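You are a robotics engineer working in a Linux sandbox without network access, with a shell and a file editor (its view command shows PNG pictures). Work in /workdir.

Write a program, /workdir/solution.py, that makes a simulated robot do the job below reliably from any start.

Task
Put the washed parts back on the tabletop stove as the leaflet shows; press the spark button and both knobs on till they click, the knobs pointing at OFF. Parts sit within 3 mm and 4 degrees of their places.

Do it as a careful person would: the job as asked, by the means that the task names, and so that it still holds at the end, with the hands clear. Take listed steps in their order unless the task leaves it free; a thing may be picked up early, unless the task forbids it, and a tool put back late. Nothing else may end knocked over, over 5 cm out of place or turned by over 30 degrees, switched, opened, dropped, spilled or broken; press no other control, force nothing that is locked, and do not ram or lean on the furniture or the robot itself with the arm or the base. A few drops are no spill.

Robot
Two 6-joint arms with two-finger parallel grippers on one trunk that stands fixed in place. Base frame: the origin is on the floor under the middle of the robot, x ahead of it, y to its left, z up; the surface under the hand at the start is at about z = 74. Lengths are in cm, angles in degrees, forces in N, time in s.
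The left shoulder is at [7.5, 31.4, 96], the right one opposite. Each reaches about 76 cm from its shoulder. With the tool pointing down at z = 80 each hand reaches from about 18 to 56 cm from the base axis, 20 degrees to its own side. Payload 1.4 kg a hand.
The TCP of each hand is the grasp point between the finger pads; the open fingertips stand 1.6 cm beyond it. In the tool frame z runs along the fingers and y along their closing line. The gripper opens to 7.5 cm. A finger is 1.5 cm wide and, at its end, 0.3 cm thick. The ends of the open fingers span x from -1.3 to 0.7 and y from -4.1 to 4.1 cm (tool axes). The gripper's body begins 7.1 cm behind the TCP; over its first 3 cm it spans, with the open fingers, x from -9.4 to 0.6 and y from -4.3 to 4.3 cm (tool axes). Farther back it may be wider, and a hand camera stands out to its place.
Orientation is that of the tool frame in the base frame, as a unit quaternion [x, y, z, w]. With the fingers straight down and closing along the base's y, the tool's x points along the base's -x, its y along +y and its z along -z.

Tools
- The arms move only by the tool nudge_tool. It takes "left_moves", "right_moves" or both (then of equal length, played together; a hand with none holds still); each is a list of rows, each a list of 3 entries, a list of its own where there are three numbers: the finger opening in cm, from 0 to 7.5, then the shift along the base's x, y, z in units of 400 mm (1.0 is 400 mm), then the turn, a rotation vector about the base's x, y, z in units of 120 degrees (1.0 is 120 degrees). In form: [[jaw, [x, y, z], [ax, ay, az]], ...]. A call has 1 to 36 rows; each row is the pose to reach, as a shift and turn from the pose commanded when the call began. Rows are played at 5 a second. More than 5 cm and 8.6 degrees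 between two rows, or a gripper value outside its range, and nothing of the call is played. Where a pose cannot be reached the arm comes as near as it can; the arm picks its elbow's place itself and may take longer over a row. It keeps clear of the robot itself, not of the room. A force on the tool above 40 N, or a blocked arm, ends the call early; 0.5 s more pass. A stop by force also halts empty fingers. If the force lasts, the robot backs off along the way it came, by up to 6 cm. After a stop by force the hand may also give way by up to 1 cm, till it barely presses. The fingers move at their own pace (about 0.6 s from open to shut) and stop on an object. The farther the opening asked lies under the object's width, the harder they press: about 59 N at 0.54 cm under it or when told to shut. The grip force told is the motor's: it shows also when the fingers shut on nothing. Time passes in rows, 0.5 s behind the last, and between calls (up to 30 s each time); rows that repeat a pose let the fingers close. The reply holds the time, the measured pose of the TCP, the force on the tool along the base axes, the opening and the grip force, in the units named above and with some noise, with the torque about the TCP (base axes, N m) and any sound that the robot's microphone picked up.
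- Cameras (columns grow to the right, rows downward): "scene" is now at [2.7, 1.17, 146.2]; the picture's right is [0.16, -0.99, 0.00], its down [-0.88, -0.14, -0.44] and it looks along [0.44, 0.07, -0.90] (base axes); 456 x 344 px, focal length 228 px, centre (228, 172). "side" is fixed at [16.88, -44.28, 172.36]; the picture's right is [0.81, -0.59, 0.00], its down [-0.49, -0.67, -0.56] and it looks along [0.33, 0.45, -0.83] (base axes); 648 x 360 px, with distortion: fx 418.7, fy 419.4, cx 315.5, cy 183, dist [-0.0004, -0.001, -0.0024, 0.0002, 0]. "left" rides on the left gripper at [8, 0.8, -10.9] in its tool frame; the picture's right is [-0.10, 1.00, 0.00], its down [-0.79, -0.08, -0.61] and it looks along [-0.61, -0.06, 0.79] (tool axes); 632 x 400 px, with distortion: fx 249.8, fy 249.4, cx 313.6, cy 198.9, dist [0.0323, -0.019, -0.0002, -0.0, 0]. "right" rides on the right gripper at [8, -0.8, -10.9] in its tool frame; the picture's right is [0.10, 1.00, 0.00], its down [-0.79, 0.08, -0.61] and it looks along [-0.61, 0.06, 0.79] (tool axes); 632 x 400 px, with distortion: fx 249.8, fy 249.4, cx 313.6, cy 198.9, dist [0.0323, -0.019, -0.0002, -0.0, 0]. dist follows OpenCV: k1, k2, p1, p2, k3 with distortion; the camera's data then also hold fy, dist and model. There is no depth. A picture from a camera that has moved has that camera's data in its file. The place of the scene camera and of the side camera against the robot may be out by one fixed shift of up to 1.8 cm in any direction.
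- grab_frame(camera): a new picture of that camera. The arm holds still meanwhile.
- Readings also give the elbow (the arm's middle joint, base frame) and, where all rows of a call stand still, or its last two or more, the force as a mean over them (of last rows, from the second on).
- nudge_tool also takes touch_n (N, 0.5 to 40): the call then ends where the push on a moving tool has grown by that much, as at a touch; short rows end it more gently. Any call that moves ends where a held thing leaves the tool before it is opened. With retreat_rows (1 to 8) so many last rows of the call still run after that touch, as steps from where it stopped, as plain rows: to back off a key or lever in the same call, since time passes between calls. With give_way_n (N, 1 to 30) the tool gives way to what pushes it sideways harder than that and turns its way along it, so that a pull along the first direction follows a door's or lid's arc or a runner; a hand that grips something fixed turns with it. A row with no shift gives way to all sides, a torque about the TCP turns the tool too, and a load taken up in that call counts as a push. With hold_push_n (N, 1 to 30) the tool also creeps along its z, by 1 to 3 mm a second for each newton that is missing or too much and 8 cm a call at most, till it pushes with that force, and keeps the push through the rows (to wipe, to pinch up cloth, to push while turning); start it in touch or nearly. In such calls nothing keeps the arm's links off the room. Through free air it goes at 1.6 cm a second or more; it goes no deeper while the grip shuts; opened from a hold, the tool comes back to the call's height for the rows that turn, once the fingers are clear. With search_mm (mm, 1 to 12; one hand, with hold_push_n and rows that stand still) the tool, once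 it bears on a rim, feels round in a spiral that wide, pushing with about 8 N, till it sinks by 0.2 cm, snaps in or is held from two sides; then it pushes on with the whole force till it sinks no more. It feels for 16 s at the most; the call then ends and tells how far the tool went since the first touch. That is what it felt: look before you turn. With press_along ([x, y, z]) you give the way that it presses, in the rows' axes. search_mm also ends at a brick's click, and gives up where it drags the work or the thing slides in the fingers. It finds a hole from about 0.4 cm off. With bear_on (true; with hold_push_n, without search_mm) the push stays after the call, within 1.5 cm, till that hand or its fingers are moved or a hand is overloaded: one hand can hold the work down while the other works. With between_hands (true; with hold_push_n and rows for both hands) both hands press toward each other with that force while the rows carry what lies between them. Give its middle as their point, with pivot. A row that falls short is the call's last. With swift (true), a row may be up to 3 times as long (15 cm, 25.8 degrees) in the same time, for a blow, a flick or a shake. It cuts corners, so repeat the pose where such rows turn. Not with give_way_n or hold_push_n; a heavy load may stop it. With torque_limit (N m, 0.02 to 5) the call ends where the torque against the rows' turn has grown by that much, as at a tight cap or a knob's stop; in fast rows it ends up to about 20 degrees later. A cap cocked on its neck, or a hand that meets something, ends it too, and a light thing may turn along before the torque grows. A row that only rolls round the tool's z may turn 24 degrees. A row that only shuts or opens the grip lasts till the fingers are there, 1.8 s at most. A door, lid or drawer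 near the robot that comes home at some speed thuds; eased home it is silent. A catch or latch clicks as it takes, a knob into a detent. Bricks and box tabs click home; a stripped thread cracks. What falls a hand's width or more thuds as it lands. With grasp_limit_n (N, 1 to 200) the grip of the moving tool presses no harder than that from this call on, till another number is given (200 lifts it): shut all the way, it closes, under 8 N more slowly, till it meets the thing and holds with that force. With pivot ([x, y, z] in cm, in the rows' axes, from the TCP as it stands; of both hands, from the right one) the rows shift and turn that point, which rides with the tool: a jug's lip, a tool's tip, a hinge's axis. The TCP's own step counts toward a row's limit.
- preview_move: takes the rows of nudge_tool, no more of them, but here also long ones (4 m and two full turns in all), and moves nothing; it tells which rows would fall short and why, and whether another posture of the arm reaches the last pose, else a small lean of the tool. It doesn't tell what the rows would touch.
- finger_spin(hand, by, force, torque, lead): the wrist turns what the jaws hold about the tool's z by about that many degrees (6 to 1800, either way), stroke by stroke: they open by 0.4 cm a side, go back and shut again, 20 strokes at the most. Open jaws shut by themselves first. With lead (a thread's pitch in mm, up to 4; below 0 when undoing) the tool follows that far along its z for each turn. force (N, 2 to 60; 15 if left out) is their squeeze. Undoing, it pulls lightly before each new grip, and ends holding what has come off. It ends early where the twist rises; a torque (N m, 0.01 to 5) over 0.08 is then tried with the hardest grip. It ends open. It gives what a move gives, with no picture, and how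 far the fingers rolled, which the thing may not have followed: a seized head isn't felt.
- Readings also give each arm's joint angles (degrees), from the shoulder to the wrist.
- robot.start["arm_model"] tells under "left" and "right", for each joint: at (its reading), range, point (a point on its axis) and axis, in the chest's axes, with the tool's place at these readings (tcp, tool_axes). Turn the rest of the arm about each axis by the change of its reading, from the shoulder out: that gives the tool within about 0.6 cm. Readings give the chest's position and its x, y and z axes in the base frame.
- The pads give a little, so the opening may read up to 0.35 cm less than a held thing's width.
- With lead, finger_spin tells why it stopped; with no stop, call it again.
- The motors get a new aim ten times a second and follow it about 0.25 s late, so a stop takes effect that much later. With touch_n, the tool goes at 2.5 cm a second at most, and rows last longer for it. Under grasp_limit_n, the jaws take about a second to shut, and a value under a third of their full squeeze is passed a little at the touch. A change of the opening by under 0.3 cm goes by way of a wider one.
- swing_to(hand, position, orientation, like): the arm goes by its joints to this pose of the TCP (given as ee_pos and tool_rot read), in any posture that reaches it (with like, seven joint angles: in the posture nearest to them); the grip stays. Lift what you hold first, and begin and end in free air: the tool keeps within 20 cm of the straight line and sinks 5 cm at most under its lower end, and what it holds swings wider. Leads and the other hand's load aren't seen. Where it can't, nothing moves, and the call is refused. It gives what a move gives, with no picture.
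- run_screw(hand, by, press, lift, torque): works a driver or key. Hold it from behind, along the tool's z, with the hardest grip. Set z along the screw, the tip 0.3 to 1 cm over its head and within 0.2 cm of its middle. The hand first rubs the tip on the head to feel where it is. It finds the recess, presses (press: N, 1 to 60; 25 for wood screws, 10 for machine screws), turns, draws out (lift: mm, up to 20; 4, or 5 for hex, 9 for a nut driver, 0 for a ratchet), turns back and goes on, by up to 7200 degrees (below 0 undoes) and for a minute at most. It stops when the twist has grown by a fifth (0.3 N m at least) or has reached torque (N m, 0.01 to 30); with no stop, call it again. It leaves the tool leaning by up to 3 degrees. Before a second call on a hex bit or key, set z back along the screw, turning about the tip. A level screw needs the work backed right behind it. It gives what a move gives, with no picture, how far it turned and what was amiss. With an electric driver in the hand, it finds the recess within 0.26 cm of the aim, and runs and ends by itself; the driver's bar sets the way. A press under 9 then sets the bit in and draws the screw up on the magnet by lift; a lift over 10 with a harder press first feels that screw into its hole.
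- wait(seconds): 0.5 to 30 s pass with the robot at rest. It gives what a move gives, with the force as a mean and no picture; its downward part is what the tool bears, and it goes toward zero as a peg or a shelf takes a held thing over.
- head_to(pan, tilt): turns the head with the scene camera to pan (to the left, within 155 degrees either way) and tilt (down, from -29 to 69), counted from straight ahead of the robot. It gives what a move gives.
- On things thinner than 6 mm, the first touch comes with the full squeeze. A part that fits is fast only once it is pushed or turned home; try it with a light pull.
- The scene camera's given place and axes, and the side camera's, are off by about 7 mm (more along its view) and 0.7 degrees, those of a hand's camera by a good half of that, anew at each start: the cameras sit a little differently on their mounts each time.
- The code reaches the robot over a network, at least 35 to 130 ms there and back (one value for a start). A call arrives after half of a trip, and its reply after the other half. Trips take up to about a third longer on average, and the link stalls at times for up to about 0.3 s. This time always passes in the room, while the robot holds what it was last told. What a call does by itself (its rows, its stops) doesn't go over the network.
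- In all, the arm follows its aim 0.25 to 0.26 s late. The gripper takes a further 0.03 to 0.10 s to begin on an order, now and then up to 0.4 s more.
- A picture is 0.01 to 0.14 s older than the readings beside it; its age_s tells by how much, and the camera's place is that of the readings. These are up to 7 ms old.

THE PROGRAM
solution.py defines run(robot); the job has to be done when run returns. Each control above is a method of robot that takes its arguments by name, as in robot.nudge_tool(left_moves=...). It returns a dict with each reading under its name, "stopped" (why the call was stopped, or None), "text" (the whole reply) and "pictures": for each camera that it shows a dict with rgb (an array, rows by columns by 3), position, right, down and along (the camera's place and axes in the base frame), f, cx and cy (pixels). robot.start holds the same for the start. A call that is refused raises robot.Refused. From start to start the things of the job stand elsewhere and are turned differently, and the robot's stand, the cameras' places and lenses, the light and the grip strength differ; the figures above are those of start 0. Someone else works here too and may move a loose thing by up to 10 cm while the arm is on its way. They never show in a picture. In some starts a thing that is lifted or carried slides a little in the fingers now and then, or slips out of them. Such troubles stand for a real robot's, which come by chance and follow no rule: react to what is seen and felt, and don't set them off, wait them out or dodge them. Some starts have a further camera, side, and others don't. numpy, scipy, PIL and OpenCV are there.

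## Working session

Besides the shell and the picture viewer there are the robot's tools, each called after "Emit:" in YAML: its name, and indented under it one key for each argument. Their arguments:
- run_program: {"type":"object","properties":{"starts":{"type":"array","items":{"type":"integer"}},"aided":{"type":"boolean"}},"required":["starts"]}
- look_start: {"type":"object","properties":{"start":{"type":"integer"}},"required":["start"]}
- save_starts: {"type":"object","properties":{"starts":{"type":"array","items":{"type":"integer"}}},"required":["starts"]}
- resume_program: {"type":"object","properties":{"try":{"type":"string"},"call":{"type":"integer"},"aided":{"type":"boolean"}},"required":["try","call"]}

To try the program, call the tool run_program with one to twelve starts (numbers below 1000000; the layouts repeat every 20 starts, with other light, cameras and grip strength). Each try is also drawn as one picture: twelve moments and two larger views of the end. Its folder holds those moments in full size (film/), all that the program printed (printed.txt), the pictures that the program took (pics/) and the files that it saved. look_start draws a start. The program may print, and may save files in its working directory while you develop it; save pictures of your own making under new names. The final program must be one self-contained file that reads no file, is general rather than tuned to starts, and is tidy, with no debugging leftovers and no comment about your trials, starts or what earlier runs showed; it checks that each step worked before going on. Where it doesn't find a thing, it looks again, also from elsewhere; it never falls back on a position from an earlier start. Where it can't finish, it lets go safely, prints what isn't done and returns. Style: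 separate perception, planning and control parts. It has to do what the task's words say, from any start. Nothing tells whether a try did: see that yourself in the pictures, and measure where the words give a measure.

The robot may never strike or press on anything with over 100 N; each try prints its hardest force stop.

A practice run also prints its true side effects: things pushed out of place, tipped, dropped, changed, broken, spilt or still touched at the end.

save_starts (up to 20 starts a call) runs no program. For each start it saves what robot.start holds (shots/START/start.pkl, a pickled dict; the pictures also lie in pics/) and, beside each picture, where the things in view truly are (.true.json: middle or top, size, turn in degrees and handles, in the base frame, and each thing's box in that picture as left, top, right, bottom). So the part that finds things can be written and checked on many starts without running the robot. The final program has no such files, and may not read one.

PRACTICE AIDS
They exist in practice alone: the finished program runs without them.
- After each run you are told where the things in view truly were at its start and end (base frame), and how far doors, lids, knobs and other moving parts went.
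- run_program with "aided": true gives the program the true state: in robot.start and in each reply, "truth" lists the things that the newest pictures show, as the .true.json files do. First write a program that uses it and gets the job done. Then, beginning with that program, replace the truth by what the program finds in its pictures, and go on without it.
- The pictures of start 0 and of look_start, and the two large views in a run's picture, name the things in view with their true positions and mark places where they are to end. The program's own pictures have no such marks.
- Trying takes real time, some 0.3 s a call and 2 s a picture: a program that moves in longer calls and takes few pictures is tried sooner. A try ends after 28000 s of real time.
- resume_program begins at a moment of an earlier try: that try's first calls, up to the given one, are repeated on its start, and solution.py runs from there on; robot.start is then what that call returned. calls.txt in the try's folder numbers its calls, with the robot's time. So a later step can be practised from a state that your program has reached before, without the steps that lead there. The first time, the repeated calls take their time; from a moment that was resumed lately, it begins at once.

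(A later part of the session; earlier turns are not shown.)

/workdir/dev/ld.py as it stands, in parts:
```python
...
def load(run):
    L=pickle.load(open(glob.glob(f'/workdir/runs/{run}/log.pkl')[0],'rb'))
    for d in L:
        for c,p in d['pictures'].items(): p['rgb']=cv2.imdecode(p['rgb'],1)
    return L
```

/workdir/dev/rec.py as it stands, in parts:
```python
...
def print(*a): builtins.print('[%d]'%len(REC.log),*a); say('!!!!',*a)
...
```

```bash
cd /workdir && cat src/g_planning.py src/h_control.py dev/rec.py
```

```text
# ======================================================================================
# Planning: grips, viewpoints and routes
# ======================================================================================

HOVER = 5.5          # a hand comes straight down from this height over its work
RELAY_COST = 2.2     # of setting a part down on the way to take it anew


class Relief:
    """The height of whatever stands around, on a grid."""

    CELL, CORNER, CELLS = 0.2, np.array([-10.0, -95.0]), np.array([600, 950])

    def __init__(self, bodies):
        self.height = np.full(self.CELLS, TABLE, np.float32)
        for points in (carry(T, shape.cloud) for shape, T in bodies):
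            np.maximum.at(self.height, self.cells(points), points[:, 2].astype(np.float32))
        self.widened = {}

    def cells(self, points):
        return tuple(np.clip(((points[..., i] - self.CORNER[i]) / self.CELL).astype(np.int32), 0, self.CELLS[i] - 1)
                     for i in (0, 1))

    def under(self, points, margin):
        """The greatest height within the margin around each point."""
        if margin not in self.widened:
            size = 2 * round(margin / self.CELL) + 1
            disc = cv2.getStructuringElement(cv2.MORPH_ELLIPSE, (size, size))
            self.widened[margin] = cv2.dilate(self.height, disc)
        return self.widened[margin][self.cells(points)]

    def shortfall(self, tools, cloud, margin):
        """How far each tool pose must rise to keep the points of the cloud clear."""
        points, room = cloud
        tools, points = tools.astype(np.float32), points.astype(np.float32)
        placed = points @ tools[..., :3, :3].swapaxes(-1, -2) + tools[..., None, :3, 3]
        return (self.under(placed, margin) + room - placed[..., 2]).max(-1)


def strain(hand, tools):
    """How awkward each pose is for the arm; infinite where it is out of reach."""
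    posture = Posture(hand.name, hand.error.reading_for(tools))
    cost = (0.4 * (posture.joints[..., 5] / 90) ** 2 + (np.maximum(12 - posture.leeway, 0) / 10) ** 2
            + (np.maximum(2.5 - posture.slack, 0) / 1.5) ** 2)
    for T in hand.balked:
        cost += 2.5 * np.exp(-(np.linalg.norm((tools - T) * [8, 8, 8, 1], axis=(-2, -1)) / 7) ** 2)
    return np.where(posture.possible(2.5, 0.2), cost, np.inf)


def stance_cost(hand, relief, tools, opening, easy_lean):
    """The cost of working at each pose with the fingers open, coming straight down to it."""
    cost = strain(hand, tools) + (np.degrees(np.arccos(np.clip(-tools[..., 2, 2], -1, 1))) / easy_lean) ** 2
    left = np.isfinite(cost)
    if left.any():
        cloud = gripper_cloud(hand.name, opening)
        cost[left] += (0.7 * strain(hand, raised(tools[left], HOVER))
                       + np.where(relief.shortfall(tools[left], cloud, 0.4) > 0, np.inf, 0)
                       + 0.5 * np.clip(relief.shortfall(tools[left], cloud, 1.2), 0, 1))
    return cost


def stances(hand, relief, kind, T, easy_lean, twists=(0,), near=None):
    """For each grip on a part at T: its least cost, and the part's frame turned to suit it."""
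    grips, weakness = kind.grips
    frames = T @ kind.turns(twists)
    tools = frames @ grips[:, None]
    cost = (stance_cost(hand, relief, tools, kind.opening, easy_lean) + weakness[:, None]
            + np.resize(twists, len(frames)) ** 2 / 150)
    if near is not None:
        cost += np.linalg.norm(tools[..., :3, :3] - near[:3, :3], axis=(-2, -1))
    return cost.min(1), frames[cost.argmin(1)]


@dataclass
class Move:
    """One carry of a part: `turn @ grip` is the tool in the part's frame, `goal @ grip` in the room."""
    cost: float
    hand: Hand
    part: Part
    turn: np.ndarray
    grip: np.ndarray
    goal: np.ndarray
    place: Place = None    # None if the part is only set down at the goal

    @property
    def pick(self):
        return self.part.pose @ self.turn @ self.grip


def best_move(hands, part, picks, drops):
    """The cheapest carry, from each hand's stances at both of its ends."""
    moves = []
    for hand, (pick_cost, frames), (drop_cost, goals) in zip(hands, picks, drops):
        i = (pick_cost + drop_cost).argmin()
        moves.append(Move(pick_cost[i] + drop_cost[i], hand, part, inverse(part.pose) @ frames[i],
                          part.kind.grips[0][i], goals[i]))
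    return min(moves, key=lambda move: move.cost)


def free_spots(scene, part):
    """Level places on the stove's front and on the boards where the part can be set down."""
    radius = part.kind.radius
    spots = list(carry(scene.stove, grid([-7.5], [-14.5, -4.75, 4.75, 14.5], [0]))) if radius < 3 else []
    for board in scene.boards:
        points = carry(board, grid(*(steps(-half, half, 4.0) for half in BOARD_HALF - radius - 0.5), [0]))
        spots += list(points[(np.abs(carry(inverse(scene.stove), points)[:, :2]) > STOVE_HALF + radius + 2).any(1)])
    return [spot for spot in spots if all(np.hypot(*(spot - p.pose[:3, 3])[:2]) > radius + p.kind.radius + 1.2
                                          for p in scene.parts if p is not part)]


def plan_move(scene, hands, part, place):
    """The next carry on the part's way to its place: straight there, or to where it is taken anew."""
    kind, goal = part.kind, scene.goal(place)
    relief = Relief(scene.obstacles(part))
    picks = [stances(hand, relief, kind, part.pose, 35, kind.twists) for hand in hands]
    drops = [stances(hand, relief, kind, goal, 22) for hand in hands]
    best = best_move(hands, part, picks, drops)
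    best.place = place
    least = RELAY_COST + sum(min(cost.min() for cost, _ in end) for end in (picks, drops))
    if best.cost <= least or not np.isfinite(least):
        return best
    spots = sorted(free_spots(scene, part), key=lambda spot: np.linalg.norm(spot - part.pose[:3, 3])
                   + 1.5 * np.linalg.norm(spot - goal[:3, 3]))
    for tried, spot in enumerate(spots):
        if best.cost < least + 0.15 * tried:
            break
        for yaw in np.arange(0, kind.period or 1, 30):
            relays = [stances(hand, relief, kind, upright(*spot, yaw), 50) for hand in hands]
            move = best_move(hands, part, picks, relays)
            move.cost += RELAY_COST + best_move(hands, part, relays, drops).cost
            best = min(best, move, key=lambda m: m.cost)
    return best


def hook_cost(hand, relief, tools):
    """The cost of each pose of the shut gripper, where it may all but graze things."""
    cost = strain(hand, tools)
    left = np.isfinite(cost)
    shortfall = relief.shortfall(tools[left], (gripper_cloud(hand.name, 0.0, 0.5)[0], 0.0), 0.2)
    cost[left] += np.where(shortfall < 0.9, 6 * np.maximum(shortfall + 0.5, 0) ** 2, np.inf)
    return cost


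def hook_pose(hand, relief, point, near=None):
    """The best tool pose with the shut fingertips at a point."""
    angles = grid(range(-75, 76, 5), range(30, 63, 2), range(-30, 31, 10))
    rotations = np.array([pointing(yaw, tilt) @ turn(2, roll) for yaw, tilt, roll in angles])
    tools = pose(rotations, point - rotations @ (0.45, 0, 1.55))
    cost = hook_cost(hand, relief, tools) + strain(hand, raised(tools, HOVER)) + (angles[:, 2] / 40) ** 2
    if near is not None:
        cost += 8 * np.linalg.norm(rotations - near[:3, :3], axis=(1, 2))
    return tools[cost.argmin()]


def plan_drag(scene, hands, part):
    """How to draw a part by its bore to where it can be taken: the hand, its first and last pose, the shift."""
    kind, relief = part.kind, Relief(scene.obstacles(part))
    shifts = [shift for length in range(4, 13) for shift in circle(length, 0, 24) if kind.hollow and (relief.under(
        carry(part.pose, circle(kind.radius, 0)) + np.outer(steps(0.2, 1, 0.1), shift)[:, None], 0.2)
        < part.pose[2, 3] + 0.4).all()]
    options = [(stances(hand, relief, kind, shifted(part.pose, shift), 35)[0].min() + 0.1 * np.linalg.norm(shift),
                hand, shift) for hand in hands for shift in shifts]
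    for cost, hand, shift in sorted(options, key=lambda option: option[0])[:12]:
        bore = carry(part.pose, (0, 0, kind.hollow))
        first = hook_pose(hand, relief, bore)
        last = hook_pose(hand, relief, bore + shift, first)
        if np.isfinite(cost + hook_cost(hand, relief, between(first, last, steps(0, 1, 0.1))).max()):
            return hand, inverse(part.pose) @ first, inverse(part.pose) @ last, shift
    raise Doubt(part, f'the {kind.name} is out of reach')


def adjust_move(scene, move):
    """The same carry, planned anew for where the part and the hand are now."""
    hand, part = move.hand, move.part
    relief = Relief(scene.obstacles(part))
    picks = stances(hand, relief, part.kind, part.pose, 35, part.kind.twists, hand.tool)
    adjusted = best_move([hand], part, [picks], [stances(hand, relief, part.kind, move.goal, 22 if move.place else 50)])
    adjusted.place = move.place
    return adjusted


def drop_frame(scene, hand, goal):
    """The goal's frame, turned to suit the way in which the hand holds its part."""
    kind = hand.part.kind
    relief = Relief(scene.obstacles(hand.part))
    for lift in (0.0, 0.15, 0.3, 0.5):
        frames = raised(goal, lift) @ kind.turns()
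        cost = stance_cost(hand, relief, frames @ inverse(hand.hold), kind.opening, 50)
        if np.isfinite(cost.min()):
            return frames[cost.argmin()]
    return None


def spare_goal(scene, hand):
    """The nearest free place where the hand can set its part down."""
    for spot in sorted(free_spots(scene, hand.part), key=lambda spot: np.linalg.norm(spot - hand.tool[:3, 3]))[:20]:
        for yaw in np.arange(0, hand.part.kind.period or 1, 30):
            goal = upright(*spot, yaw_of(hand.tool @ hand.hold) + yaw)
            if drop_frame(scene, hand, goal) is not None:
                return goal
    raise Mishap(f'there is no room to set the {hand.part.kind.name} down')


def landing(scene, hand):
    """The nearest tool pose that lets the held part, however it hangs, touch down on a free place."""
    kind, relief = hand.part.kind, Relief(scene.obstacles(hand.part))
    for spot in sorted(free_spots(scene, hand.part), key=lambda spot: np.linalg.norm(spot - hand.tool[:3, 3])):
        for yaw in (0, 45, -45, 90, -90):
            tool = pose(turn(2, yaw) @ hand.tool[:3, :3])
            load = carry(tool @ hand.hold, kind.shape.cloud)
            tool = shifted(tool, spot - [*load[:, :2].mean(0), load[:, 2].min()])
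            tool = raised(tool, max(relief.shortfall(tool, gripper_cloud(hand.name, kind.opening), 0.4), 0))
            if tool[2, 3] < spot[2] + 2 * kind.radius + 2 and np.isfinite(strain(hand, raised(tool, [0, 3]))).all():
                return tool
    raise Mishap(f'there is no room to let the {kind.name} go')


def misfit(part, goal):
    """How far a part is from a goal: to the side, upward, and by its greatest angle."""
    local = inverse(goal) @ part.pose
    yaw = abs(wrap(yaw_of(local), part.kind.period)) if part.kind.period else 0.0
    return np.hypot(*local[:2, 3]), local[2, 3], max(lean_of(local), yaw)


def viewpoint(scene, hand, target, distance, avoid=()):
    """The cost and the pose of a clear look at a point, from other sides than the cameras in `avoid`."""
    relief, cloud = Relief(scene.obstacles()), gripper_cloud(hand.name, FULL_OPENING)
    rotations = np.array([pointing(yaw, tilt) for yaw in range(0, 360, 15) for tilt in range(-15, 46, 5)])
    sight = rotations @ turn(1, -18)[:, 2]
    ranges = distance * np.array([1.0, 1.2, 1.5])[:, None]
    cameras = target - ranges[..., None] * sight
    tools = pose(rotations, cameras - rotations @ hand.mount[:3, 3])
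    ray = target - sight[:, None] * np.arange(4.0, 16.0)[:, None]
    cost = (strain(hand, tools) + np.interp(-sight[:, 2], (0.4, 0.6, 1), (6, 1.2, 0)) + 3 * (ranges / distance - 1)
            + 3 * (relief.under(ray, 0.4) > ray[..., 2]).any(1)
            + 0.15 * np.linalg.norm(rotations - hand.tool[:3, :3], axis=(1, 2))
            + np.where(relief.shortfall(tools, cloud, 1.6) > -1.5, np.inf, 0))
    for camera in avoid:
        cost += 3 * np.exp(-np.linalg.norm(cameras - camera[:3, 3], axis=-1) / (0.4 * distance))
    best = np.unravel_index(cost.argmin(), cost.shape)
    return cost[best], tools[best]


def sight_quality(hand, relief, cameras, points):
    """From 0 to 1: how well the hand's camera at each pose shows each point of a level surface."""
    ray = points - cameras[:, None, :3, 3]
    distance = np.linalg.norm(ray, axis=-1)
    quality = np.minimum(34 / distance, 1) ** 2 * np.clip((-ray[..., 2] / distance - 0.45) / 0.3, 0, 1)
    back = (points + 0.8 * UP)[:, None] - (ray / distance[..., None])[:, :, None] * np.c_[[2.0, 4.5, 7.0, 12.0]]
    return quality * hand.window(ray @ cameras[:, :3, :3]) * (relief.under(back, 0.4) < back[..., 2]).all(-1)


def survey_pose(scene, hand, coverage):
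    """The pose from which the hand sees most of what needs a look, and the worth of that look."""
    relief, side = Relief(scene.fixtures()), 1 if hand.name == 'left' else -1
    spots = grid(steps(22, 62, 8), scene.stove[1, 3] + side * steps(0, 48, 8), [88.0, 95.0])
    rotations = np.array([pointing(yaw, tilt) for yaw in range(-90, 91, 30) for tilt in (-15, 0, 15, 30)])
    tools = pose(rotations[:, None], spots).reshape(-1, 4, 4)
    tools = tools[strain(hand, tools) < 1]
    cameras = tools @ hand.mount
    worth = sight_quality(hand, relief, cameras, coverage.tiles) @ coverage.need
    for camera in coverage.cameras:
        worth *= 1 - 0.8 * np.exp(-np.linalg.norm(cameras[:, :3, 3] - camera[:3, 3], axis=1) / 8)
    worth /= 1 + 0.1 * np.linalg.norm(tools[:, :3, :3] - hand.tool[:3, :3], axis=(1, 2))
    relief, cloud = Relief(scene.obstacles()), gripper_cloud(hand.name, FULL_OPENING)
    for i in np.argsort(-worth):
        if relief.shortfall(tools[i], cloud, 1.6) < -2:
            return worth[i], tools[i]
    return 0.0, None


def between(start, end, shares):
    """Poses on the straight way from one pose to another."""
    return displaced(start, np.outer(shares, displacement(end, start)))


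def stride(start, end):
    """The length of a step between poses, a turn of 3 degrees counting as 1 cm."""
    step = displacement(end, start)
    return max(np.linalg.norm(step[3:]), np.degrees(np.linalg.norm(step[:3])) / 3)


def sweep(hand, start, end, pull, lean):
    """Poses from start to end, drawn towards the shoulder and leaning outward on the way."""
    def heading(T):
        out = Posture(hand.name, T).out
        bearing = np.degrees(np.arctan2(out[1], out[0]))
        return bearing + wrap(np.degrees(np.arctan2(-T[0, 1], T[1, 1])) - bearing)

    first, last = heading(start), heading(end)
    shares = steps(0, 1, 1 / (stride(start, end) + abs(last - first) / 3 + 2 * abs(pull) + lean / 2 + 1))
    unturned = [pose(turn(2, -yaw) @ T[:3, :3], T[:3, 3]) for yaw, T in ((first, start), (last, end))]
    tools = displaced(between(*unturned, shares), np.outer(np.radians(first + shares * (last - first)), np.eye(6)[2]))
    out, bulge = Posture(hand.name, tools).out, np.minimum(4 * np.minimum(shares, 1 - shares), 1)[:, None]
    return displaced(tools, bulge * np.c_[np.radians(lean) * np.cross(out, UP), -pull * out])


def outline_in_transit(hand, caution):
    """Points on the gripper and its load, and the room to keep under each; a load may slide and droop."""
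    points, room = gripper_cloud(hand.name, round(hand.width * 2 + 0.5) / 2)
    if hand.part:
        load = carry(hand.hold, hand.part.kind.shape.cloud[::3])
        droop = 0.3 * caution * np.linalg.norm(load, axis=1)
        points, room = np.vstack([points, load]), np.r_[room, 0.1 + droop]
    return points, room + 1.2


def route(scene, hand, end):
    """Stretches of poses that take the hand and its load to `end`: up, across and down."""
    start, relief = hand.tool, Relief(scene.obstacles(hand.part))
    detours = grid([0, 3, 6, 10, 15, -5, -10], [0, 10, 20], [1.0, 0.5, 0.0]).tolist()
    for pull, lean, caution in sorted(detours, key=lambda d: abs(d[0]) + d[1] / 2 - 25 * d[2]):
        tools = sweep(hand, start, end, pull, lean)
        cloud = outline_in_transit(hand, caution * min(gap_between(start, end) / 6, 1))
        z = tools[:, 2, 3] + np.maximum(relief.shortfall(tools, cloud, 1.6), 0)
        z = np.minimum(np.maximum.accumulate(z), np.maximum.accumulate(z[::-1])[::-1])
        tools[:, 2, 3] = (z - 1.2 * np.abs(np.subtract.outer(*[np.arange(len(z))] * 2))).max(1)
        legs = [between(start, tools[0], steps(0, 1, 0.2)), tools, between(tools[-1], end, steps(0, 1, 0.2))]
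        way = np.concatenate(legs)
        way = way[np.linalg.norm(way - start, axis=(1, 2)) > 2]
        if not len(way) or Posture(hand.name, hand.error.reading_for(way)).possible(0.5, 0.3 * caution + 0.05).all():
            return legs
    raise Mishap(f'the {hand.name} arm has no free way')


# ======================================================================================
# Control: moving the arms
# ======================================================================================

PARKED = {'left': pose(pointing(0), (25, 48, 99)), 'right': pose(pointing(0), (25, -48, 99))}


class Driver:
    """Moves the hands to true poses and keeps what is known of them up to date."""

    ROWS = 20    # in one call

    def __init__(self, robot, scene):
        self.robot, self.scene = robot, scene
        self.hands = [Hand(name, robot.start, self.picture(name)) for name in HANDS]
        self.active = self.hands[0]
        self.trail = []     # where the tool has been since it last showed its load
        self.sounds = []

    def picture(self, camera):
        return self.robot.grab_frame(camera=camera)['pictures'][camera]

    def play(self, hand, readings, **guards):
        """Run through poses as the arm reads them; tells whether it came to their end."""
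        for first in range(0, len(readings), self.ROWS):
            batch = readings[first:first + self.ROWS]
            moves = [displacement(T, hand.aim) for T in batch]
            rows = [[hand.jaw, (move[3:] / 40).tolist(), (np.degrees(move[:3]) / 120).tolist()] for move in moves]
            try:
                reply = self.robot.nudge_tool(**{f'{hand.name}_moves': rows}, **guards)
            except self.robot.Refused as refusal:
                raise Mishap(f'a move was refused: {refusal}') from None
            for each in self.hands:
                each.note(reply)
            self.sounds.append(str(reply.get('heard')))
            led = reply['stopped'] or 'hold_push_n' in guards
            hand.aim = between(batch[-1], hand.error.reading, [1.0 if led else 0.35])[0]
            reached = np.argmin([stride(T, hand.error.reading) for T in batch])
            self.trail = self.trail[-4:] + [T[:3, 3] for T in batch[:reached + 1]]
            if hand.part and (hand.width < 0.25 * hand.part.kind.width or 'left the tool' in str(reply['stopped'])):
                raise Slip(f'the {hand.part.kind.name} has slipped from the fingers')
            if reply['stopped']:
                return False
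        return True

    def glide(self, hand, end, pace=2.0, **guards):
        """Go straight to a pose, `pace` cm a row."""
        start, end = hand.aim, hand.error.reading_for(end)
        return self.play(hand, between(start, end, steps(0, 1, pace / (stride(start, end) + 1e-3))[1:]), **guards)

    def settle(self, hand, end, **guards):
        """Go to a nearby pose, and go on correcting till the arm has truly come there."""
        for _ in range(4):
            if stride(hand.tool, end) < 0.12 or not self.glide(hand, end, **guards):
                break

    def travel(self, hand, end):
        """Go to a pose by a free way, with the other hand out of it."""
        if hand is not self.active:
            self.park(self.active)
            self.active = hand
        rows = []
        for leg in route(self.scene, hand, end):
            way = np.r_[0, np.cumsum([stride(a, b) for a, b in zip(leg, leg[1:])])]
            if way[-1] > 0.2:
                at = np.interp(steps(0, way[-1], 2.4)[1:], way, np.arange(len(leg)) * (1 - 1e-9))
                rows += rows[-1:] + [between(leg[int(i)], leg[int(i) + 1], [i % 1])[0] for i in at]
        self.play(hand, hand.error.reading_for(np.array(rows or [end])))
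        if stride(hand.tool, end) > 1.5:
            hand.balked.append(end)
            raise Mishap(f'the {hand.name} hand did not get through')

    def park(self, hand):
        if stride(hand.tool, PARKED[hand.name]) > 5:
            self.travel(hand, PARKED[hand.name])

    def set_jaws(self, hand, opening):
        hand.jaw = opening
        self.play(hand, [hand.aim] * 3)

    def press(self, hand, force, slide=(0, 0, 0), **search):
        """Push straight down, and meanwhile slide sideways by so much."""
        readings = shifted(hand.aim, np.outer([0, 0, 0.33, 0.67, 1, 1, 1], slide))
        self.play(hand, readings, hold_push_n=force, press_along=[0, 0, -1], **search)

    def rise(self, hand, height):
        """Go straight up, as far as the arm can."""
        ends = raised(hand.tool, steps(height, 0, 0.5))
        for end in ends[Posture(hand.name, hand.error.reading_for(ends)).possible(0.5, 0.05)][:1]:
            self.glide(hand, end, 1.3)

    def clicked(self):
        return any(word in sound for sound in self.sounds for word in ('snap', 'click'))

    def look(self, hand, calibrate=False):
        """A picture from the hand, which also corrects what is known of its pose."""
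        picture = self.picture(hand.name)
        if calibrate:
            hand.calibrate(picture)
        view = hand.view(picture)
        hand.sees_stove = hand.locate(view, self.scene)
        return view

    def overlook(self, pan, tilt):
        """A picture from the head."""
        self.robot.head_to(pan=pan, tilt=tilt)
        return View(self.picture('scene'))


import pickle,time,traceback,builtins
OUT=open('dev.txt','w',buffering=1)
def say(*a): builtins.print(*a,file=OUT)
def print(*a): builtins.print('[%d]'%len(REC.log),*a); say('!!!!',*a)
class Rec:
    def __init__(s,r):
        s.r=r; s.start=r.start; s.Refused=r.Refused; s.log=[]; s.seen=None; s.add('start',{},r.start)
    def add(s,name,kw,rep):
        d=dict(rep); d['tag']=name; d['kw']=kw
        d['pictures']={c:{k:(cv2.imencode('.png',v)[1] if k=='rgb' else v) for k,v in p.items()} for c,p in (rep.get('pictures') or {}).items()}
        s.log.append(d); s.last=rep; s.t=rep.get('t',getattr(s,'t',0))
        if name=='grab_frame': s.seen=rep.get('truth')
        if name=='nudge_tool':
            h='left' if 'left_moves' in kw else 'right'; g={k:v for k,v in kw.items() if 'moves' not in k}
            if g or rep['stopped'] or rep.get('heard'): say('   call',len(s.log)-1,h,g,'F',rep[h+'_wrist_force'],'w',rep[h+'_grip_width'],'stopped:',str(rep['stopped'])[:75],'heard',rep.get('heard'))
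    def __getattr__(s,name):
        def f(**kw):
            t=time.time(); rep=getattr(s.r,name)(**kw); s.add(name,kw,rep); s.log[-1]['wall']=(t,time.time(),time.process_time()); return rep
        return f
    def save(s): pickle.dump(s.log,open('log.pkl','wb'))
def fmt(d): return '[%4.1f %4.1f %4.1f |%5.2f %5.2f %5.2f]'%(*np.degrees(d[:3]),*d[3:])
def spy(cls,name,show):
    f=getattr(cls,name) if cls else globals()[name]
    def g(*a,**k):
        st=show(*a,**k); next(st); r=f(*a,**k)
        try: st.send(r)
        except StopIteration: pass
        return r
    if cls: setattr(cls,name,g)
    else: globals()[name]=g
_search=search_pose; FITS=[]
def search_pose(*a,**k):
    FITS.append(_search(*a,**k)); del FITS[:-3]; return FITS[-1]
def tru(part):
    c=[t for t in (REC.seen or []) if t['name']==part.kind.name]
    if not c: return ''
    t=min(c,key=lambda t:np.linalg.norm(np.array(t['centre'])-part.pose[:3,3])); return 'TRUE %s y%s t%s z%s'%(t['centre'][:2],t['yaw'],t['tilt'],t['foot_top_z'][0])
def _loc(hand,view,scene,*a,**k):
    t=hand.tool; r=yield; f=FITS[-1]
    REC.log[-1]['note']=dict(hand=hand.name,camera=view.camera,mount=hand.mount,width=hand.width,stove=scene.stove,boards=scene.boards,leaflets=scene.leaflets,fits=[],things=[(p.kind.name,p.pose,bool(p.place)) for p in scene.parts],tool=hand.tool,hold=hand.hold if hand.part else None)
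    say('   pic %d t%.0f %s loc %.2f/%d'%(len(REC.log)-1,REC.t,hand.name[0],f.support,f.seen),fmt(displacement(hand.tool,t)),'' if r else 'DISAGREE' if f.seen>300 else 'no stove')
def _trk(scene,part,view,*a,**k):
    t=part.pose; c=part.covariance; FITS.clear(); r=yield; f,g=FITS[0],FITS[-1]
    REC.log[-1].get('note',{}).get('fits',[]).append((part.kind.name,t,c,a,part.pose,f.support,g.support,g.pose))
    say('     trk %s %.2f,%.2f/%d'%(part.kind.name[-9:],f.support,g.support,f.seen),fmt(displacement(part.pose,t)),'at %.2f %.2f %.2f l%.1f y%.1f'%(*part.pose[:3,3],lean_of(part.pose),yaw_of(part.pose)),tru(part),'' if r else 'NOT THERE')
def _cal(hand,picture):
    t=hand.mount; r=yield
    say('   calib',hand.name,'sup %.2f'%FITS[-1].support,fmt(displacement(hand.mount,t)))
def _adm(scene,p):
    yield
    if p in scene.parts: say('     admit %s m%.2f at %.1f %.1f %.1f l%.0f'%(p.kind.name,p.merit,*p.pose[:3,3],lean_of(p.pose)),tru(p))
def _plan(scene,hands,part,place):
    m=yield
    say('==',place.name,m.hand.name,'cost %.1f lean %.0f'%(m.cost,180-lean_of(m.pick)),'twist %.0f'%yaw_of(m.turn),'from',part.pose[:3,3].round(1),'direct' if m.place else m.goal[:3,3].round(1))
def _drag(scene,hands,part):
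    r=yield
    T=part.pose@r[1]; say('== DRAG',r[0].name,r[3].round(1),'lean %.0f slack %.2f'%(180-lean_of(T),Posture(r[0].name,r[0].error.reading_for(T)).slack))
def _swung(hand,view,scene):
    r=yield
    say('     SWUNG?',r,[round(f.support,2) for f in FITS])
def _trav(d,hand,end):
    yield
    if stride(hand.tool,end)>0.9: say('   travel miss',fmt(displacement(hand.tool,end)),'slack %.2f'%Posture(hand.name,hand.error.reading).slack)
def _mis(part,goal):
    r=yield
    say('     misfit %.2f %.2f %.1f'%r)
def _lose(s,part,pts,r):
    say('   LOSE',part.kind.name,part.pose[:3,3].round(1),r); yield
def _jaw(s,hand,o):
    yield
    say('   jaws',o,'->',hand.width)
spy(None,'plan_drag',_drag); spy(Hand,'find_swung',_swung); spy(Driver,'travel',_trav); spy(Hand,'locate',_loc); spy(Scene,'track',_trk); spy(Hand,'calibrate',_cal); spy(Scene,'admit',_adm); spy(None,'plan_move',_plan); spy(None,'misfit',_mis); spy(Lookout,'lose',_lose); spy(Driver,'set_jaws',_jaw)
_run=run
def run(robot):
    global REC
    REC=Rec(robot)
    try: _run(REC)
    except Exception: print(traceback.format_exc()[-500:])
    finally: REC.save()
```

```bash
cd /workdir && cat dev/seg.sh dev/pic.py dev/d5.py dev/ba.py; sed -n 1,60p dev/aid.py; grep -n "" runs/016_start44/dev.txt | sed -n '/right pan support/,$p' | head -90 | cut -c1-190
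```

```text
awk -v a=$2 -v b=$3 '{if(match($0,/(pic|call) [0-9]+/)){split(substr($0,RSTART,RLENGTH),x," ");k=x[2]+0} if(k>=a&&k<=b)print}' /workdir/runs/$1/dev.txt | sed 's/stopped: stopped in row \([0-9]*\).*the force on the tool changed by as much as.*heard/TOUCH \1/; s/stopped: None heard None//; s/, .press_along.: .0, 0, -1.//' | awk '/^   pic /{if(p)print p; p=$1" "$2" "$4" "$6; if($NF=="DISAGREE")p=p" DIS"; next} /^     trk/{sub(/^ +trk/,""); print p" |"$0; p=""; next} {if(p)print p; p=""; print}' | cut -c1-175
import sys,pickle,cv2,numpy as np
run=sys.argv[1]; L=pickle.load(open(f'runs/{run}/log.pkl','rb'))
ims=[]
for k in map(int,sys.argv[2:]):
    for c,p in L[k]['pictures'].items():
        im=cv2.imdecode(p['rgb'],1)[...,::-1].copy(); im=cv2.resize(im,(632,400)); cv2.putText(im,str(k),(5,20),0,0.7,(0,0,255),2); ims.append(im)
        print(k,c,np.round(p['position'],1),np.round(p['along'],2))
while len(ims)%2 and len(ims)>1: ims.append(ims[0]*0)
cv2.imwrite('v/a.png',np.vstack([np.hstack(ims[i:i+2]) for i in range(0,len(ims),2)]))
exec(open('/workdir/dev/d1.py').read().split("if __name__")[0])
for run in sys.argv[1:]:
    parts=[]; print(run); 
    for k,v,h,sc,truth in views(run):
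        sc.parts=parts; cov=Coverage(sc.stove); q=sight_quality(h,Relief(sc.fixtures()),v.camera[None],cov.tiles)[0]; t=time.time()
        adm=sc.admit; log=[]
        def admit(p):
            K,T=min(truth,key=lambda x:gap_between(x[1],p.pose)); ok=K is p.kind and gap_between(T,p.pose)<1 and (not K.period or abs(wrap(yaw_of(T)-yaw_of(p.pose),K.period))<15)
            if not ok: log.append('%s@%s(%.1f) m%.2f'%(p.kind.name,K.name,gap_between(T,p.pose),p.merit))
            p.ok=ok; adm(p)
        sc.admit=admit
        find_parts(v,sc,KINDS,cov.tiles[q>.15]); parts=sc.parts
        print('  ',k,'%.1fs'%(time.time()-t),len(parts),'bad',sum(not p.ok for p in parts),log)
    print('  missing',[k.name for k in sc.missing()],'merits',np.sort([p.merit for p in parts]).round(2))
"""development only: bundle adjustment of model dimensions from edges"""
import sys,os; sys.path.insert(0,'/workdir/dev')
from ld import *; from mont import mont
import glob
for f in sorted(glob.glob('/workdir/src/*.py')):
    exec(compile(open(f).read(),f,'exec'))
np.set_printoptions(precision=3,suppress=True,linewidth=170)
def draw(view,items,scale=2,others=(),flip=True,crop=None,gamma=.7,color=(255,0,255)):
    im=cv2.resize((255*(view.rgb[...,::-1]/255)**gamma).astype('u1'),None,fx=scale,fy=scale,interpolation=cv2.INTER_CUBIC)
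    C=inverse(view.camera); pl=[(s,C@T) for s,T in items]; oth=[(s,C@T) for s,T in others]
    for i,(s,T) in enumerate(pl):
        e=view.edges_of(s,T,pl[:i]+pl[i+1:]+oth)
        for u in view.pixels(carry(T,e.points)):
            cv2.circle(im,tuple(np.round(((u+.5)*scale-.5)*8).astype(int)),6 if scale>1.5 else 3,color,-1,cv2.LINE_AA,3)
        for m in s.marks:
            u=view.pixels(carry(T,[*m[:2],0])); cv2.circle(im,tuple(np.round(((u+.5)*scale-.5)*8).astype(int)),12,(0,255,0),-1,cv2.LINE_AA,3)
    if crop is not None:
        u=view.project(crop[0]); x,y=(u*scale).astype(int); h=int(crop[1]*scale)
        im=cv2.copyMakeBorder(im,h+2000,h+2000,h+2000,h+2000,0)[y+2000:y+2000+2*h,x+2000:x+2000+2*h]
    return im[::-1,::-1].copy() if flip else im

def bundle(make,params,free,obs,iters=(3,2,2,1.5,1.5),psig=.3,verbose=True):
    """make(params,o)->Shape; obs: dicts with view, T (shape pose in base), guess, sigma"""
    params=dict(params); p0=dict(params)
    for reach in iters:
        H=np.eye(len(free))/psig**2; g=np.array([(p0[k]-params[k]) for k in free])/psig**2; grp={};tot=[];cache={}
        for o in obs:
            key=o.get('key')
            if key not in cache: cache[key]=(make(params,o),[make({**params,k:params[k]+1e-4},o) for k in free])
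            s,ds=cache[key]
            v=o['view'];T=o['T'];Tc=inverse(v.camera)@T
            oth=[(a,inverse(v.camera)@b) for a,b in o.get('others',())]
            e=v.edges_of(s,Tc,oth)
            if len(e.points)<10: continue
            px,n,ext=v.trace(e,Tc); off,cl=v.match(px,n,e.tone,reach)
            P=e.points; w=e.weight*np.minimum(ext/8,1)*cl
            dP=[]
            for d in ds:
                if len(d.edges)!=len(s.edges): dP.append(0*P);continue
                d0=d.solids; d.solids=[]; f=d.facing(inverse(Tc)[:3,3]); d.solids=d0
                full=np.full((len(d.edges),3),np.nan); full[f.index]=f.points
                x=np.nan_to_num((full[e.index]-P)/1e-4); x[np.abs(x).max(1)>30]=0; dP.append(x)
            for j,m in enumerate(s.marks):
                fm=v.find_mark(Tc,m,oth+[(s,Tc)][:0])
                if fm is None: continue
                q=np.array([[*m[:2],0]]*2); P=np.r_[P,q]; n=np.r_[n,np.eye(2)]; off=np.r_[off,fm-v.pixels(carry(Tc,q[0]))]; w=np.r_[w,3,3]
                dP=[np.r_[x,(np.array([[*d.marks[j][:2],0]]*2)-q)/1e-4] for x,d in zip(dP,ds)]
            W=carry(T,P); px=v.project(W)
            sl=np.stack([((v.project(W+.01*a)-px)*n).sum(1)/.01 for a in np.eye(3)],1)
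            J=np.c_[np.cross(W-T[:3,3],sl),sl]; G=np.stack([(x@T[:3,:3].T*sl).sum(1) for x in dP],1)
            w0=w.copy(); w=w/(1+(off/max(.6,.35*reach))**2)**2/.25
            pr=np.diag(o['sigma']**-2.); gk=o.get('group',id(o))
            if gk not in grp: grp[gk]=[pr.copy(),-pr@displacement(T,o['guess']),0]
            grp[gk][0]+=J.T@(J*w[:,None]); grp[gk][1]+=J.T@(w*off); grp[gk][2]=grp[gk][2]+J.T@(G*w[:,None])
            H+=G.T@(G*w[:,None]); g+=G.T@(w*off)
            tot.append(off[cl.size and w0>.1]); o['med']=np.median(np.abs(off[w0>.05])) if (w0>.05).any() else 9
        for A,a,B in grp.values(): Ai=np.linalg.inv(A); H-=B.T@Ai@B; g-=B.T@Ai@a
        d=np.linalg.solve(H,g)
        for k,x in zip(free,d): params[k]+=x
        for o in obs:
            b=grp.get(o.get('group',id(o)))
            if b: o['T']=displaced(o['T'],np.linalg.solve(b[0],b[1]-b[2]@d))
        if verbose: print('reach',reach,'median',np.median(np.abs(np.concatenate(tot))).round(3))
    sd=np.sqrt(np.diag(np.linalg.inv(H)))
    print(', '.join(f'{k}={params[k]:.3f}' for k in free)); print(' sd',sd)
    return params
BYNAME={k.name:k for k in KINDS}
def true_pose(t,boards=()):
    k=BYNAME[t['name']]; c=np.array(t['centre'],float); R=turn(2,t['yaw']+90+(45 if k is SUPPORT else 0))
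    if t['tilt'] and boards:
        B=min(boards,key=lambda B:np.linalg.norm(B[:3,3]-c)); l=carry(inverse(B),c)[:2]; i=np.argmax(np.abs(l)-BOARD_HALF)
        out=B[:3,i]*np.sign(l[i]); R=from_rotvec(np.radians(t['tilt'])*np.cross(UP,out))@R
        return pose(R,c-R[:,2]*k.height/2)
    return pose(R,(c[0],c[1],t['foot_top_z'][0]))
def seed(sc,T,parts=True):
    st=[t for t in T if 'tabletop' in t['name']][0]
    sc.stove=upright(*st['centre'][:2],STOVE_TOP,st['yaw']+90)@upright(-.65,0,0)
    sc.boards=[upright(*t['centre'][:2],BOARD_TOP,t['yaw']+90) for t in T if 'board' in t['name']]
    sc.leaflets=[upright(sc.stove[0,3]+27,sc.stove[1,3],TABLE)@pose(turn(1,-59.5))@upright(15,0,0)]
    if parts: sc.parts=[Part(BYNAME[t['name']],true_pose(t,sc.boards),BYNAME[t['name']].doubt(1+t['tilt']/3,(.2,.2,.1))) for t in T if t['name'] in BYNAME]
277:== right pan support right cost 0.1 lean 0 twist 90 from [ 38.4 -38.4  74.7] direct
278:   pic 246 t495 r loc 0.00/0 [ 0.0  0.0  0.0 | 0.00  0.00  0.00] no stove
279:     trk n support 0.96,0.96/1071 [ 0.3  0.3 -0.1 | 0.07  0.01 -0.17] at 38.45 -38.37 74.57 l0.3 y43.3 TRUE [38.0, -39.1] y88.0 t0 z74.6 
280:   pic 248 t498 r loc 0.00/0 [ 0.0  0.0  0.0 | 0.00  0.00  0.00] no stove
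281:     trk n support 0.96,0.96/1118 [ 0.1  0.0 -0.1 |-0.04 -0.03 -0.01] at 38.41 -38.41 74.56 l0.3 y43.3 TRUE [38.0, -39.1] y88.0 t0 z74.6 
282:   call 249 right {'touch_n': 10} F [-0.6, 0.4, 0.7] w 2.38 stopped: None heard None
283:   pic 250 t500 r loc 0.00/0 [ 0.0  0.0  0.0 | 0.00  0.00  0.00] no stove
284:     trk n support 0.97,0.97/1123 [-0.0  0.0  0.0 | 0.02  0.00 -0.00] at 38.42 -38.40 74.55 l0.3 y43.3 TRUE [38.0, -39.1] y88.0 t0 z74.6 
285:   jaws 0.0 -> 0.58
286:   pic 253 t503 r loc 0.00/0 [ 0.0  0.0  0.0 | 0.00  0.00  0.00] no stove
287:     trk n support 0.96,0.96/991 [-0.2 -0.3 -0.1 | 0.10 -0.02  0.11] at 38.22 -38.33 76.76 l0.6 y133.2 TRUE [37.8, -39.0] y88.0 t0 z76.7 
288:   pic 256 t510 r loc 0.86/2583 [ 0.0  0.0  0.0 |-0.06 -0.01 -0.01] 
289:     trk n support 0.94,0.94/991 [-0.1  0.1 -0.0 |-0.01  0.00  0.00] at 46.55 -6.24 86.32 l0.5 y-132.7 TRUE [46.4, -7.1] y-178.0 t0 z86.2 
290:   pic 258 t513 r loc 0.83/2413 [ 0.0 -0.1 -0.0 |-0.00  0.02 -0.01] 
291:     trk n support 0.92,0.92/991 [-0.0  0.0  0.1 |-0.00  0.00 -0.01] at 46.65 -6.23 82.65 l0.3 y-132.6 TRUE [46.5, -7.1] y-178.0 t0 z82.6 
292:   call 263 right {'touch_n': 8} F [0.8, 0.9, 1.0] w 0.58 stopped: stopped in row 6 (right hand): the force on the tool changed by as much as  heard None
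293:   pic 264 t521 r loc 0.84/2454 [-0.1 -0.0  0.1 |-0.07  0.02 -0.03] 
294:     trk n support 0.88,0.88/993 [-0.2 -0.5 -0.1 | 0.04 -0.03  0.04] at 46.96 -6.41 81.94 l1.1 y-132.7 TRUE [46.7, -7.2] y-178.0 t1 z81.7 
295:     misfit 0.27 1.04 1.1
296:   call 265 right {'hold_push_n': 5, 'press_along': [0, 0, -1]} F [0.9, 1.7, 5.0] w 0.58 stopped: None heard None
297:   pic 266 t527 r loc 0.83/2495 [-0.0 -0.1 -0.0 | 0.06 -0.03  0.03] 
298:     trk n support 0.89,0.89/993 [ 0.0 -0.1  0.0 | 0.00 -0.00  0.00] at 46.95 -6.41 81.86 l1.7 y-132.6 TRUE [46.7, -7.2] y-178.0 t2 z81.6 
299:     misfit 0.26 0.96 1.7
300:   call 267 right {'hold_push_n': 5, 'press_along': [0, 0, -1]} F [2.3, 0.8, 4.0] w 0.58 stopped: None heard None
301:   pic 268 t531 r loc 0.81/2479 [-0.0 -0.1 -0.1 | 0.10 -0.09  0.00] 
302:     trk n support 0.91,0.91/993 [-0.1 -0.0 -0.0 | 0.00 -0.00 -0.01] at 46.96 -6.38 81.79 l2.3 y-132.7 TRUE [46.7, -7.2] y-178.0 t2 z81.5 
303:     misfit 0.26 0.89 2.3
304:   call 269 right {'hold_push_n': 5, 'press_along': [0, 0, -1]} F [2.2, -0.1, 3.7] w 0.58 stopped: None heard None
305:   pic 270 t537 r loc 0.84/2474 [-0.0 -0.1 -0.1 | 0.07 -0.07 -0.00] 
306:     trk n support 0.91,0.91/993 [-0.0 -0.0 -0.0 | 0.00 -0.00  0.00] at 46.95 -6.41 81.77 l2.8 y-132.7 TRUE [46.7, -7.2] y-178.0 t3 z81.3 
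307:     misfit 0.26 0.87 2.8
308:   call 271 right {'hold_push_n': 5, 'press_along': [0, 0, -1]} F [3.5, -1.2, -1.1] w 0.58 stopped: None heard None
309:   pic 272 t542 r loc 0.72/2346 [ 0.0 -0.0 -0.1 | 0.01 -0.03 -0.01] 
310:     trk n support 0.92,0.92/780 [ 0.2  0.3  0.1 |-0.02  0.03 -0.01] at 46.47 -6.17 81.13 l1.9 y-132.9 TRUE [46.2, -7.0] y-178.0 t2 z80.9 
311:     misfit 0.28 0.23 1.9
312:   jaws 2.37 -> 2.39
313:   pic 275 t548 r loc 0.76/2548 [ 0.1  0.1  0.1 |-0.03  0.06  0.02] 
314:     trk n support 0.92,0.92/821 [-0.2 -0.1 -0.2 |-0.26  0.10  0.02] at 46.46 -6.18 80.92 l0.2 y-133.0 TRUE [46.3, -7.0] y-178.0 t0 z80.9 
315:     misfit 0.28 0.02 0.2
316:   pic 277 t552 r loc 0.68/3481 [-0.0  0.0  0.0 | 0.07 -0.05  0.01] 
317:     trk n support 0.93,0.93/1405 [ 0.0  0.1 -0.0 |-0.00 -0.01  0.03] at 46.46 -6.19 80.95 l0.2 y-133.0 TRUE [46.3, -7.0] y-178.0 t0 z80.9 
318:     misfit 0.28 0.05 0.3
319:   pic 279 t558 r loc 0.66/3058 [ 0.2  0.1  0.1 | 0.10 -0.02  0.01] 
320:     trk n support 0.94,0.94/1315 [ 0.3  0.0  0.1 | 0.03  0.02 -0.07] at 46.48 -6.17 80.88 l0.2 y-132.9 TRUE [46.3, -7.0] y-178.0 t0 z80.9 
321:     misfit 0.26 -0.02 0.2
322:!!!! the right pan support does not sit right; trying again
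323:== right pan support right cost 0.1 lean 0 twist 0 from [46.5 -6.2 80.9] direct
324:   pic 282 t564 r loc 0.77/2725 [-0.1 -0.0 -0.3 | 0.05 -0.14  0.02] 
325:     trk n support 0.91,0.91/878 [-0.3 -0.1 -0.1 |-0.02 -0.01  0.06] at 46.46 -6.18 80.94 l0.1 y-133.0 TRUE [46.3, -7.0] y-178.0 t0 z80.9 
326:   pic 284 t569 r loc 0.72/2537 [ 0.1 -0.0  0.1 |-0.02  0.02  0.04] 
327:     trk n support 0.92,0.92/891 [-0.1  0.1 -0.0 | 0.00 -0.02  0.01] at 46.47 -6.20 80.95 l0.2 y-133.0 TRUE [46.3, -7.0] y-178.0 t0 z80.9 
328:   call 285 right {'touch_n': 10} F [-1.5, -0.7, 0.5] w 2.42 stopped: None heard None
329:   pic 286 t573 r loc 0.72/2396 [ 0.0 -0.0  0.0 |-0.03  0.01 -0.02] 
330:     trk n support 0.90,0.90/861 [-0.0 -0.0 -0.0 |-0.01  0.01 -0.02] at 46.46 -6.20 80.93 l0.2 y-133.1 TRUE [46.3, -7.0] y-178.0 t0 z80.9 
331:   jaws 0.0 -> 0.54
332:   pic 289 t577 r loc 0.80/2404 [-0.1 -0.0  0.0 | 0.00  0.00 -0.06] 
333:     trk n support 0.92,0.92/1018 [ 0.2  0.0  0.0 | 0.06 -0.02  0.05] at 46.45 -6.23 83.05 l0.7 y-132.9 TRUE [46.3, -7.0] y-178.0 t1 z82.9 
334:   pic 291 t581 r loc 0.76/2632 [ 0.1 -0.0  0.1 |-0.05  0.12 -0.01] 
335:     trk n support 0.29,0.71/1024 [-8.8  8.4 -0.1 |-1.51 -1.46 -4.82] at 45.33 -7.35 81.39 l12.0 y-132.4 TRUE [45.5, -7.8] y-178.0 t6 z80.9 
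336:   call 292 right {} F [1.4, 1.6, 1.4] w 0.0 stopped: stopped in row 1 (right hand): the held thing left the tool; the commanded  heard None
337:!!!! the pan support has slipped from the fingers; trying again
338:   LOSE pan support [45.3 -7.4 81.4] 8
339:   jaws 2.37 -> 2.41
340:   pic 296 t588 r loc 0.76/3540 [ 0.0 -0.0  0.1 |-0.01  0.02  0.09] 
341:   pic 298 t598 r loc 0.82/1732 [-0.0 -0.1 -0.2 | 0.04 -0.10  0.03] 
342:   pic 301 t611 l loc 0.73/1797 [-0.1 -0.1  0.1 |-0.05  0.03  0.02] 
343:   pic 303 t623 l loc 0.85/779 [ 0.0 -0.0  0.1 | 0.04  0.05  0.01] 
344:   pic 305 t631 l loc 0.00/0 [ 0.0  0.0  0.0 | 0.00  0.00  0.00] no stove
345:   pic 307 t639 l loc 0.79/2865 [ 0.2  0.1 -0.1 |-0.04 -0.08  0.01] 
346:   pic 310 t654 r loc 0.00/0 [ 0.0  0.0  0.0 | 0.00  0.00  0.00] no stove
347:     admit spark button m1.47 at 49.5 -28.1 74.6 l0 TRUE [49.0, -29.0] y-89.0 t0 z74.6
348:   pic 312 t664 r loc 0.83/2182 [ 0.1 -0.0  0.1 |-0.08  0.05  0.06] 
349:     admit spark button m1.48 at 49.4 -28.2 74.6 l0 TRUE [49.0, -29.0] y-89.0 t0 z74.6
350:   pic 314 t682 r loc 0.65/1488 [ 0.3 -0.1  0.1 | 0.05  0.10  0.17] 
351:   pic 316 t694 r loc 0.00/0 [ 0.0  0.0  0.0 | 0.00  0.00  0.00] no stove
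352:   pic 319 t705 l loc 0.97/176 [ 0.0 -0.0 -0.0 | 0.09  0.03  0.01] 
353:   pic 321 t714 l loc 0.00/0 [ 0.0  0.0  0.0 | 0.00  0.00  0.00] no stove
354:   pic 323 t720 l loc 0.91/400 [ 0.1  0.0 -0.1 |-0.03 -0.13  0.06] 
355:   pic 325 t729 l loc 0.00/0 [ 0.0  0.0  0.0 | 0.00  0.00  0.00] no stove
356:   pic 328 t739 r loc 0.90/118 [ 0.0 -0.0  0.0 |-0.02  0.01  0.00] 
357:     admit spark button m1.52 at 49.3 -28.1 74.6 l0 TRUE [49.0, -29.0] y-89.0 t0 z74.6
358:   pic 330 t748 r loc 0.83/1395 [-0.0  0.1 -0.1 |-0.04  0.05 -0.04] 
359:   pic 332 t760 r loc 0.69/1826 [-0.1 -0.1 -0.0 |-0.05  0.07  0.02] 
360:   pic 334 t776 r loc 0.81/2403 [-0.0 -0.1  0.1 |-0.02  0.08  0.03] 
361:   pic 336 t790 r loc 0.73/1623 [-0.0  0.0  0.0 | 0.03 -0.09  0.04] 
362:   pic 339 t806 l loc 0.77/1385 [-0.1  0.1  0.1 | 0.03  0.03 -0.01] 
363:   pic 341 t816 l loc 0.97/16 [ 0.0  0.0  0.0 | 0.00  0.00  0.00] no stove
364:   pic 343 t822 l loc 0.79/2911 [ 0.1  0.0 -0.0 |-0.02 -0.05  0.04] 
365:   pic 346 t836 r loc 0.00/0 [ 0.0  0.0  0.0 | 0.00  0.00  0.00] no stove
366:   pic 348 t843 r loc 0.74/174 [ 0.1  0.0 -0.0 |-0.02  0.08  0.06] 
```

```bash
cd /workdir && python dev/pic.py 016_start44 296 298 301 307 && python - <<'E'
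import pickle
L=pickle.load(open('runs/016_start44/log.pkl','rb'))
for k in (256,275,296):
    print(k)
    for t in L[k]['truth']: 
        if t['name'] in ('drip pan','pan support','tabletop stove','small burner cap','small burner head') or 'stove' in t['name']: print('  ',t['name'],t['centre'],t['yaw'],t['tilt'],t['foot_top_z'])
    print(L[k]['note']['stove'][:3,3], [(n,p[:3,3].round(2)) for n,p,pl in L[k]['note']['things'] if pl])
E
```

```text
296 right [ 35.1 -13.1 105.3] [ 0.23  0.61 -0.76]
298 right [ 42.7 -29.4 105.5] [ 0.25  0.6  -0.76]
301 left [ 22.1  34.9 106.1] [ 0.61 -0.06 -0.79]
307 left [ 39.   15.2 106.2] [ 0.55  0.25 -0.8 ]
256
   tabletop stove [42.9, 2.3, 78.3] -88.0 0 [74.0, 82.7]
   drip pan [46.0, 12.0, 81.3] -109.0 0 [80.6, 82.0]
   pan support [45.9, 12.0, 83.6] -178.0 0 [80.9, 86.3]
   drip pan [46.6, -7.1, 81.3] 125.0 0 [80.6, 82.0]
   pan support [46.4, -7.1, 89.0] -178.0 0 [86.2, 91.7]
   small burner head [46.5, -7.2, 82.5] 27.0 0 [81.4, 83.6]
   small burner cap [46.5, -7.1, 84.4] 173.0 0 [83.7, 85.1]
   stove knob [33.9, 30.4, 76.0] 140.0 0 [74.6, 77.4]
   stove knob [30.4, -24.9, 76.0] -126.0 0 [74.6, 77.4]
[42.3829971   3.06570767 80.6       ] [('large flame ring', array([45.92, 12.78, 83.12])), ('small burner head', array([46.77, -6.3 , 81.37])), ('small burner cap', array([46.67, -6.28, 83.7 ])), ('small flame ring', array([46.79, -6.31, 82.98])), ('drip pan', array([46.04, 12.84, 80.57])), ('pan support', array([45.96, 12.84, 80.94])), ('drip pan', array([46.77, -6.3 , 80.58])), ('large burner head', array([46.06, 12.73, 81.31])), ('large burner cap', array([46.03, 12.76, 83.7 ]))]
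275
   tabletop stove [42.9, 2.3, 78.3] -88.0 0 [74.0, 82.7]
   drip pan [46.0, 12.0, 81.3] -109.0 0 [80.6, 82.0]
   pan support [45.9, 12.0, 83.6] -178.0 0 [80.9, 86.3]
   drip pan [46.4, -7.1, 81.3] 125.0 0 [80.6, 82.0]
   pan support [46.3, -7.0, 83.6] -178.0 0 [80.9, 86.3]
   small burner head [46.5, -7.2, 82.5] 27.0 0 [81.4, 83.6]
   small burner cap [46.5, -7.1, 84.4] 173.0 0 [83.7, 85.1]
   stove knob [33.9, 30.4, 76.0] 140.0 0 [74.6, 77.4]
   stove knob [30.4, -24.9, 76.0] -126.0 0 [74.6, 77.4]
[42.3829971   3.06570767 80.6       ] [('large flame ring', array([45.92, 12.78, 83.12])), ('small burner head', array([46.77, -6.3 , 81.37])), ('small burner cap', array([46.67, -6.28, 83.7 ])), ('small flame ring', array([46.79, -6.31, 82.98])), ('drip pan', array([46.04, 12.84, 80.57])), ('pan support', array([45.96, 12.84, 80.94])), ('drip pan', array([46.77, -6.3 , 80.58])), ('large burner head', array([46.06, 12.73, 81.31])), ('large burner cap', array([46.03, 12.76, 83.7 ]))]
296
   tabletop stove [42.9, 2.3, 78.3] -88.0 0 [74.0, 82.7]
   drip pan [46.0, 12.0, 81.3] -109.0 0 [80.6, 82.0]
   pan support [45.9, 12.0, 83.6] -178.0 0 [80.9, 86.3]
   drip pan [46.4, -7.1, 81.3] 125.0 0 [80.6, 82.0]
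   pan support [45.6, -7.7, 84.6] -178.0 9 [80.5, 88.6]
   small burner head [46.5, -7.2, 82.5] 27.0 0 [81.4, 83.6]
   small burner cap [46.5, -7.1, 84.4] 173.0 0 [83.7, 85.1]
   stove knob [33.9, 30.4, 76.0] 140.0 0 [74.6, 77.4]
   stove knob [30.4, -24.9, 76.0] -126.0 0 [74.6, 77.4]
[42.3829971   3.06570767 80.6       ] [('large flame ring', array([45.92, 12.78, 83.12])), ('small burner head', array([46.77, -6.3 , 81.37])), ('small burner cap', array([46.67, -6.28, 83.7 ])), ('small flame ring', array([46.79, -6.31, 82.98])), ('drip pan', array([46.04, 12.84, 80.57])), ('pan support', array([45.96, 12.84, 80.94])), ('drip pan', array([46.77, -6.3 , 80.58])), ('large burner head', array([46.06, 12.73, 81.31])), ('large burner cap', array([46.03, 12.76, 83.7 ]))]
```

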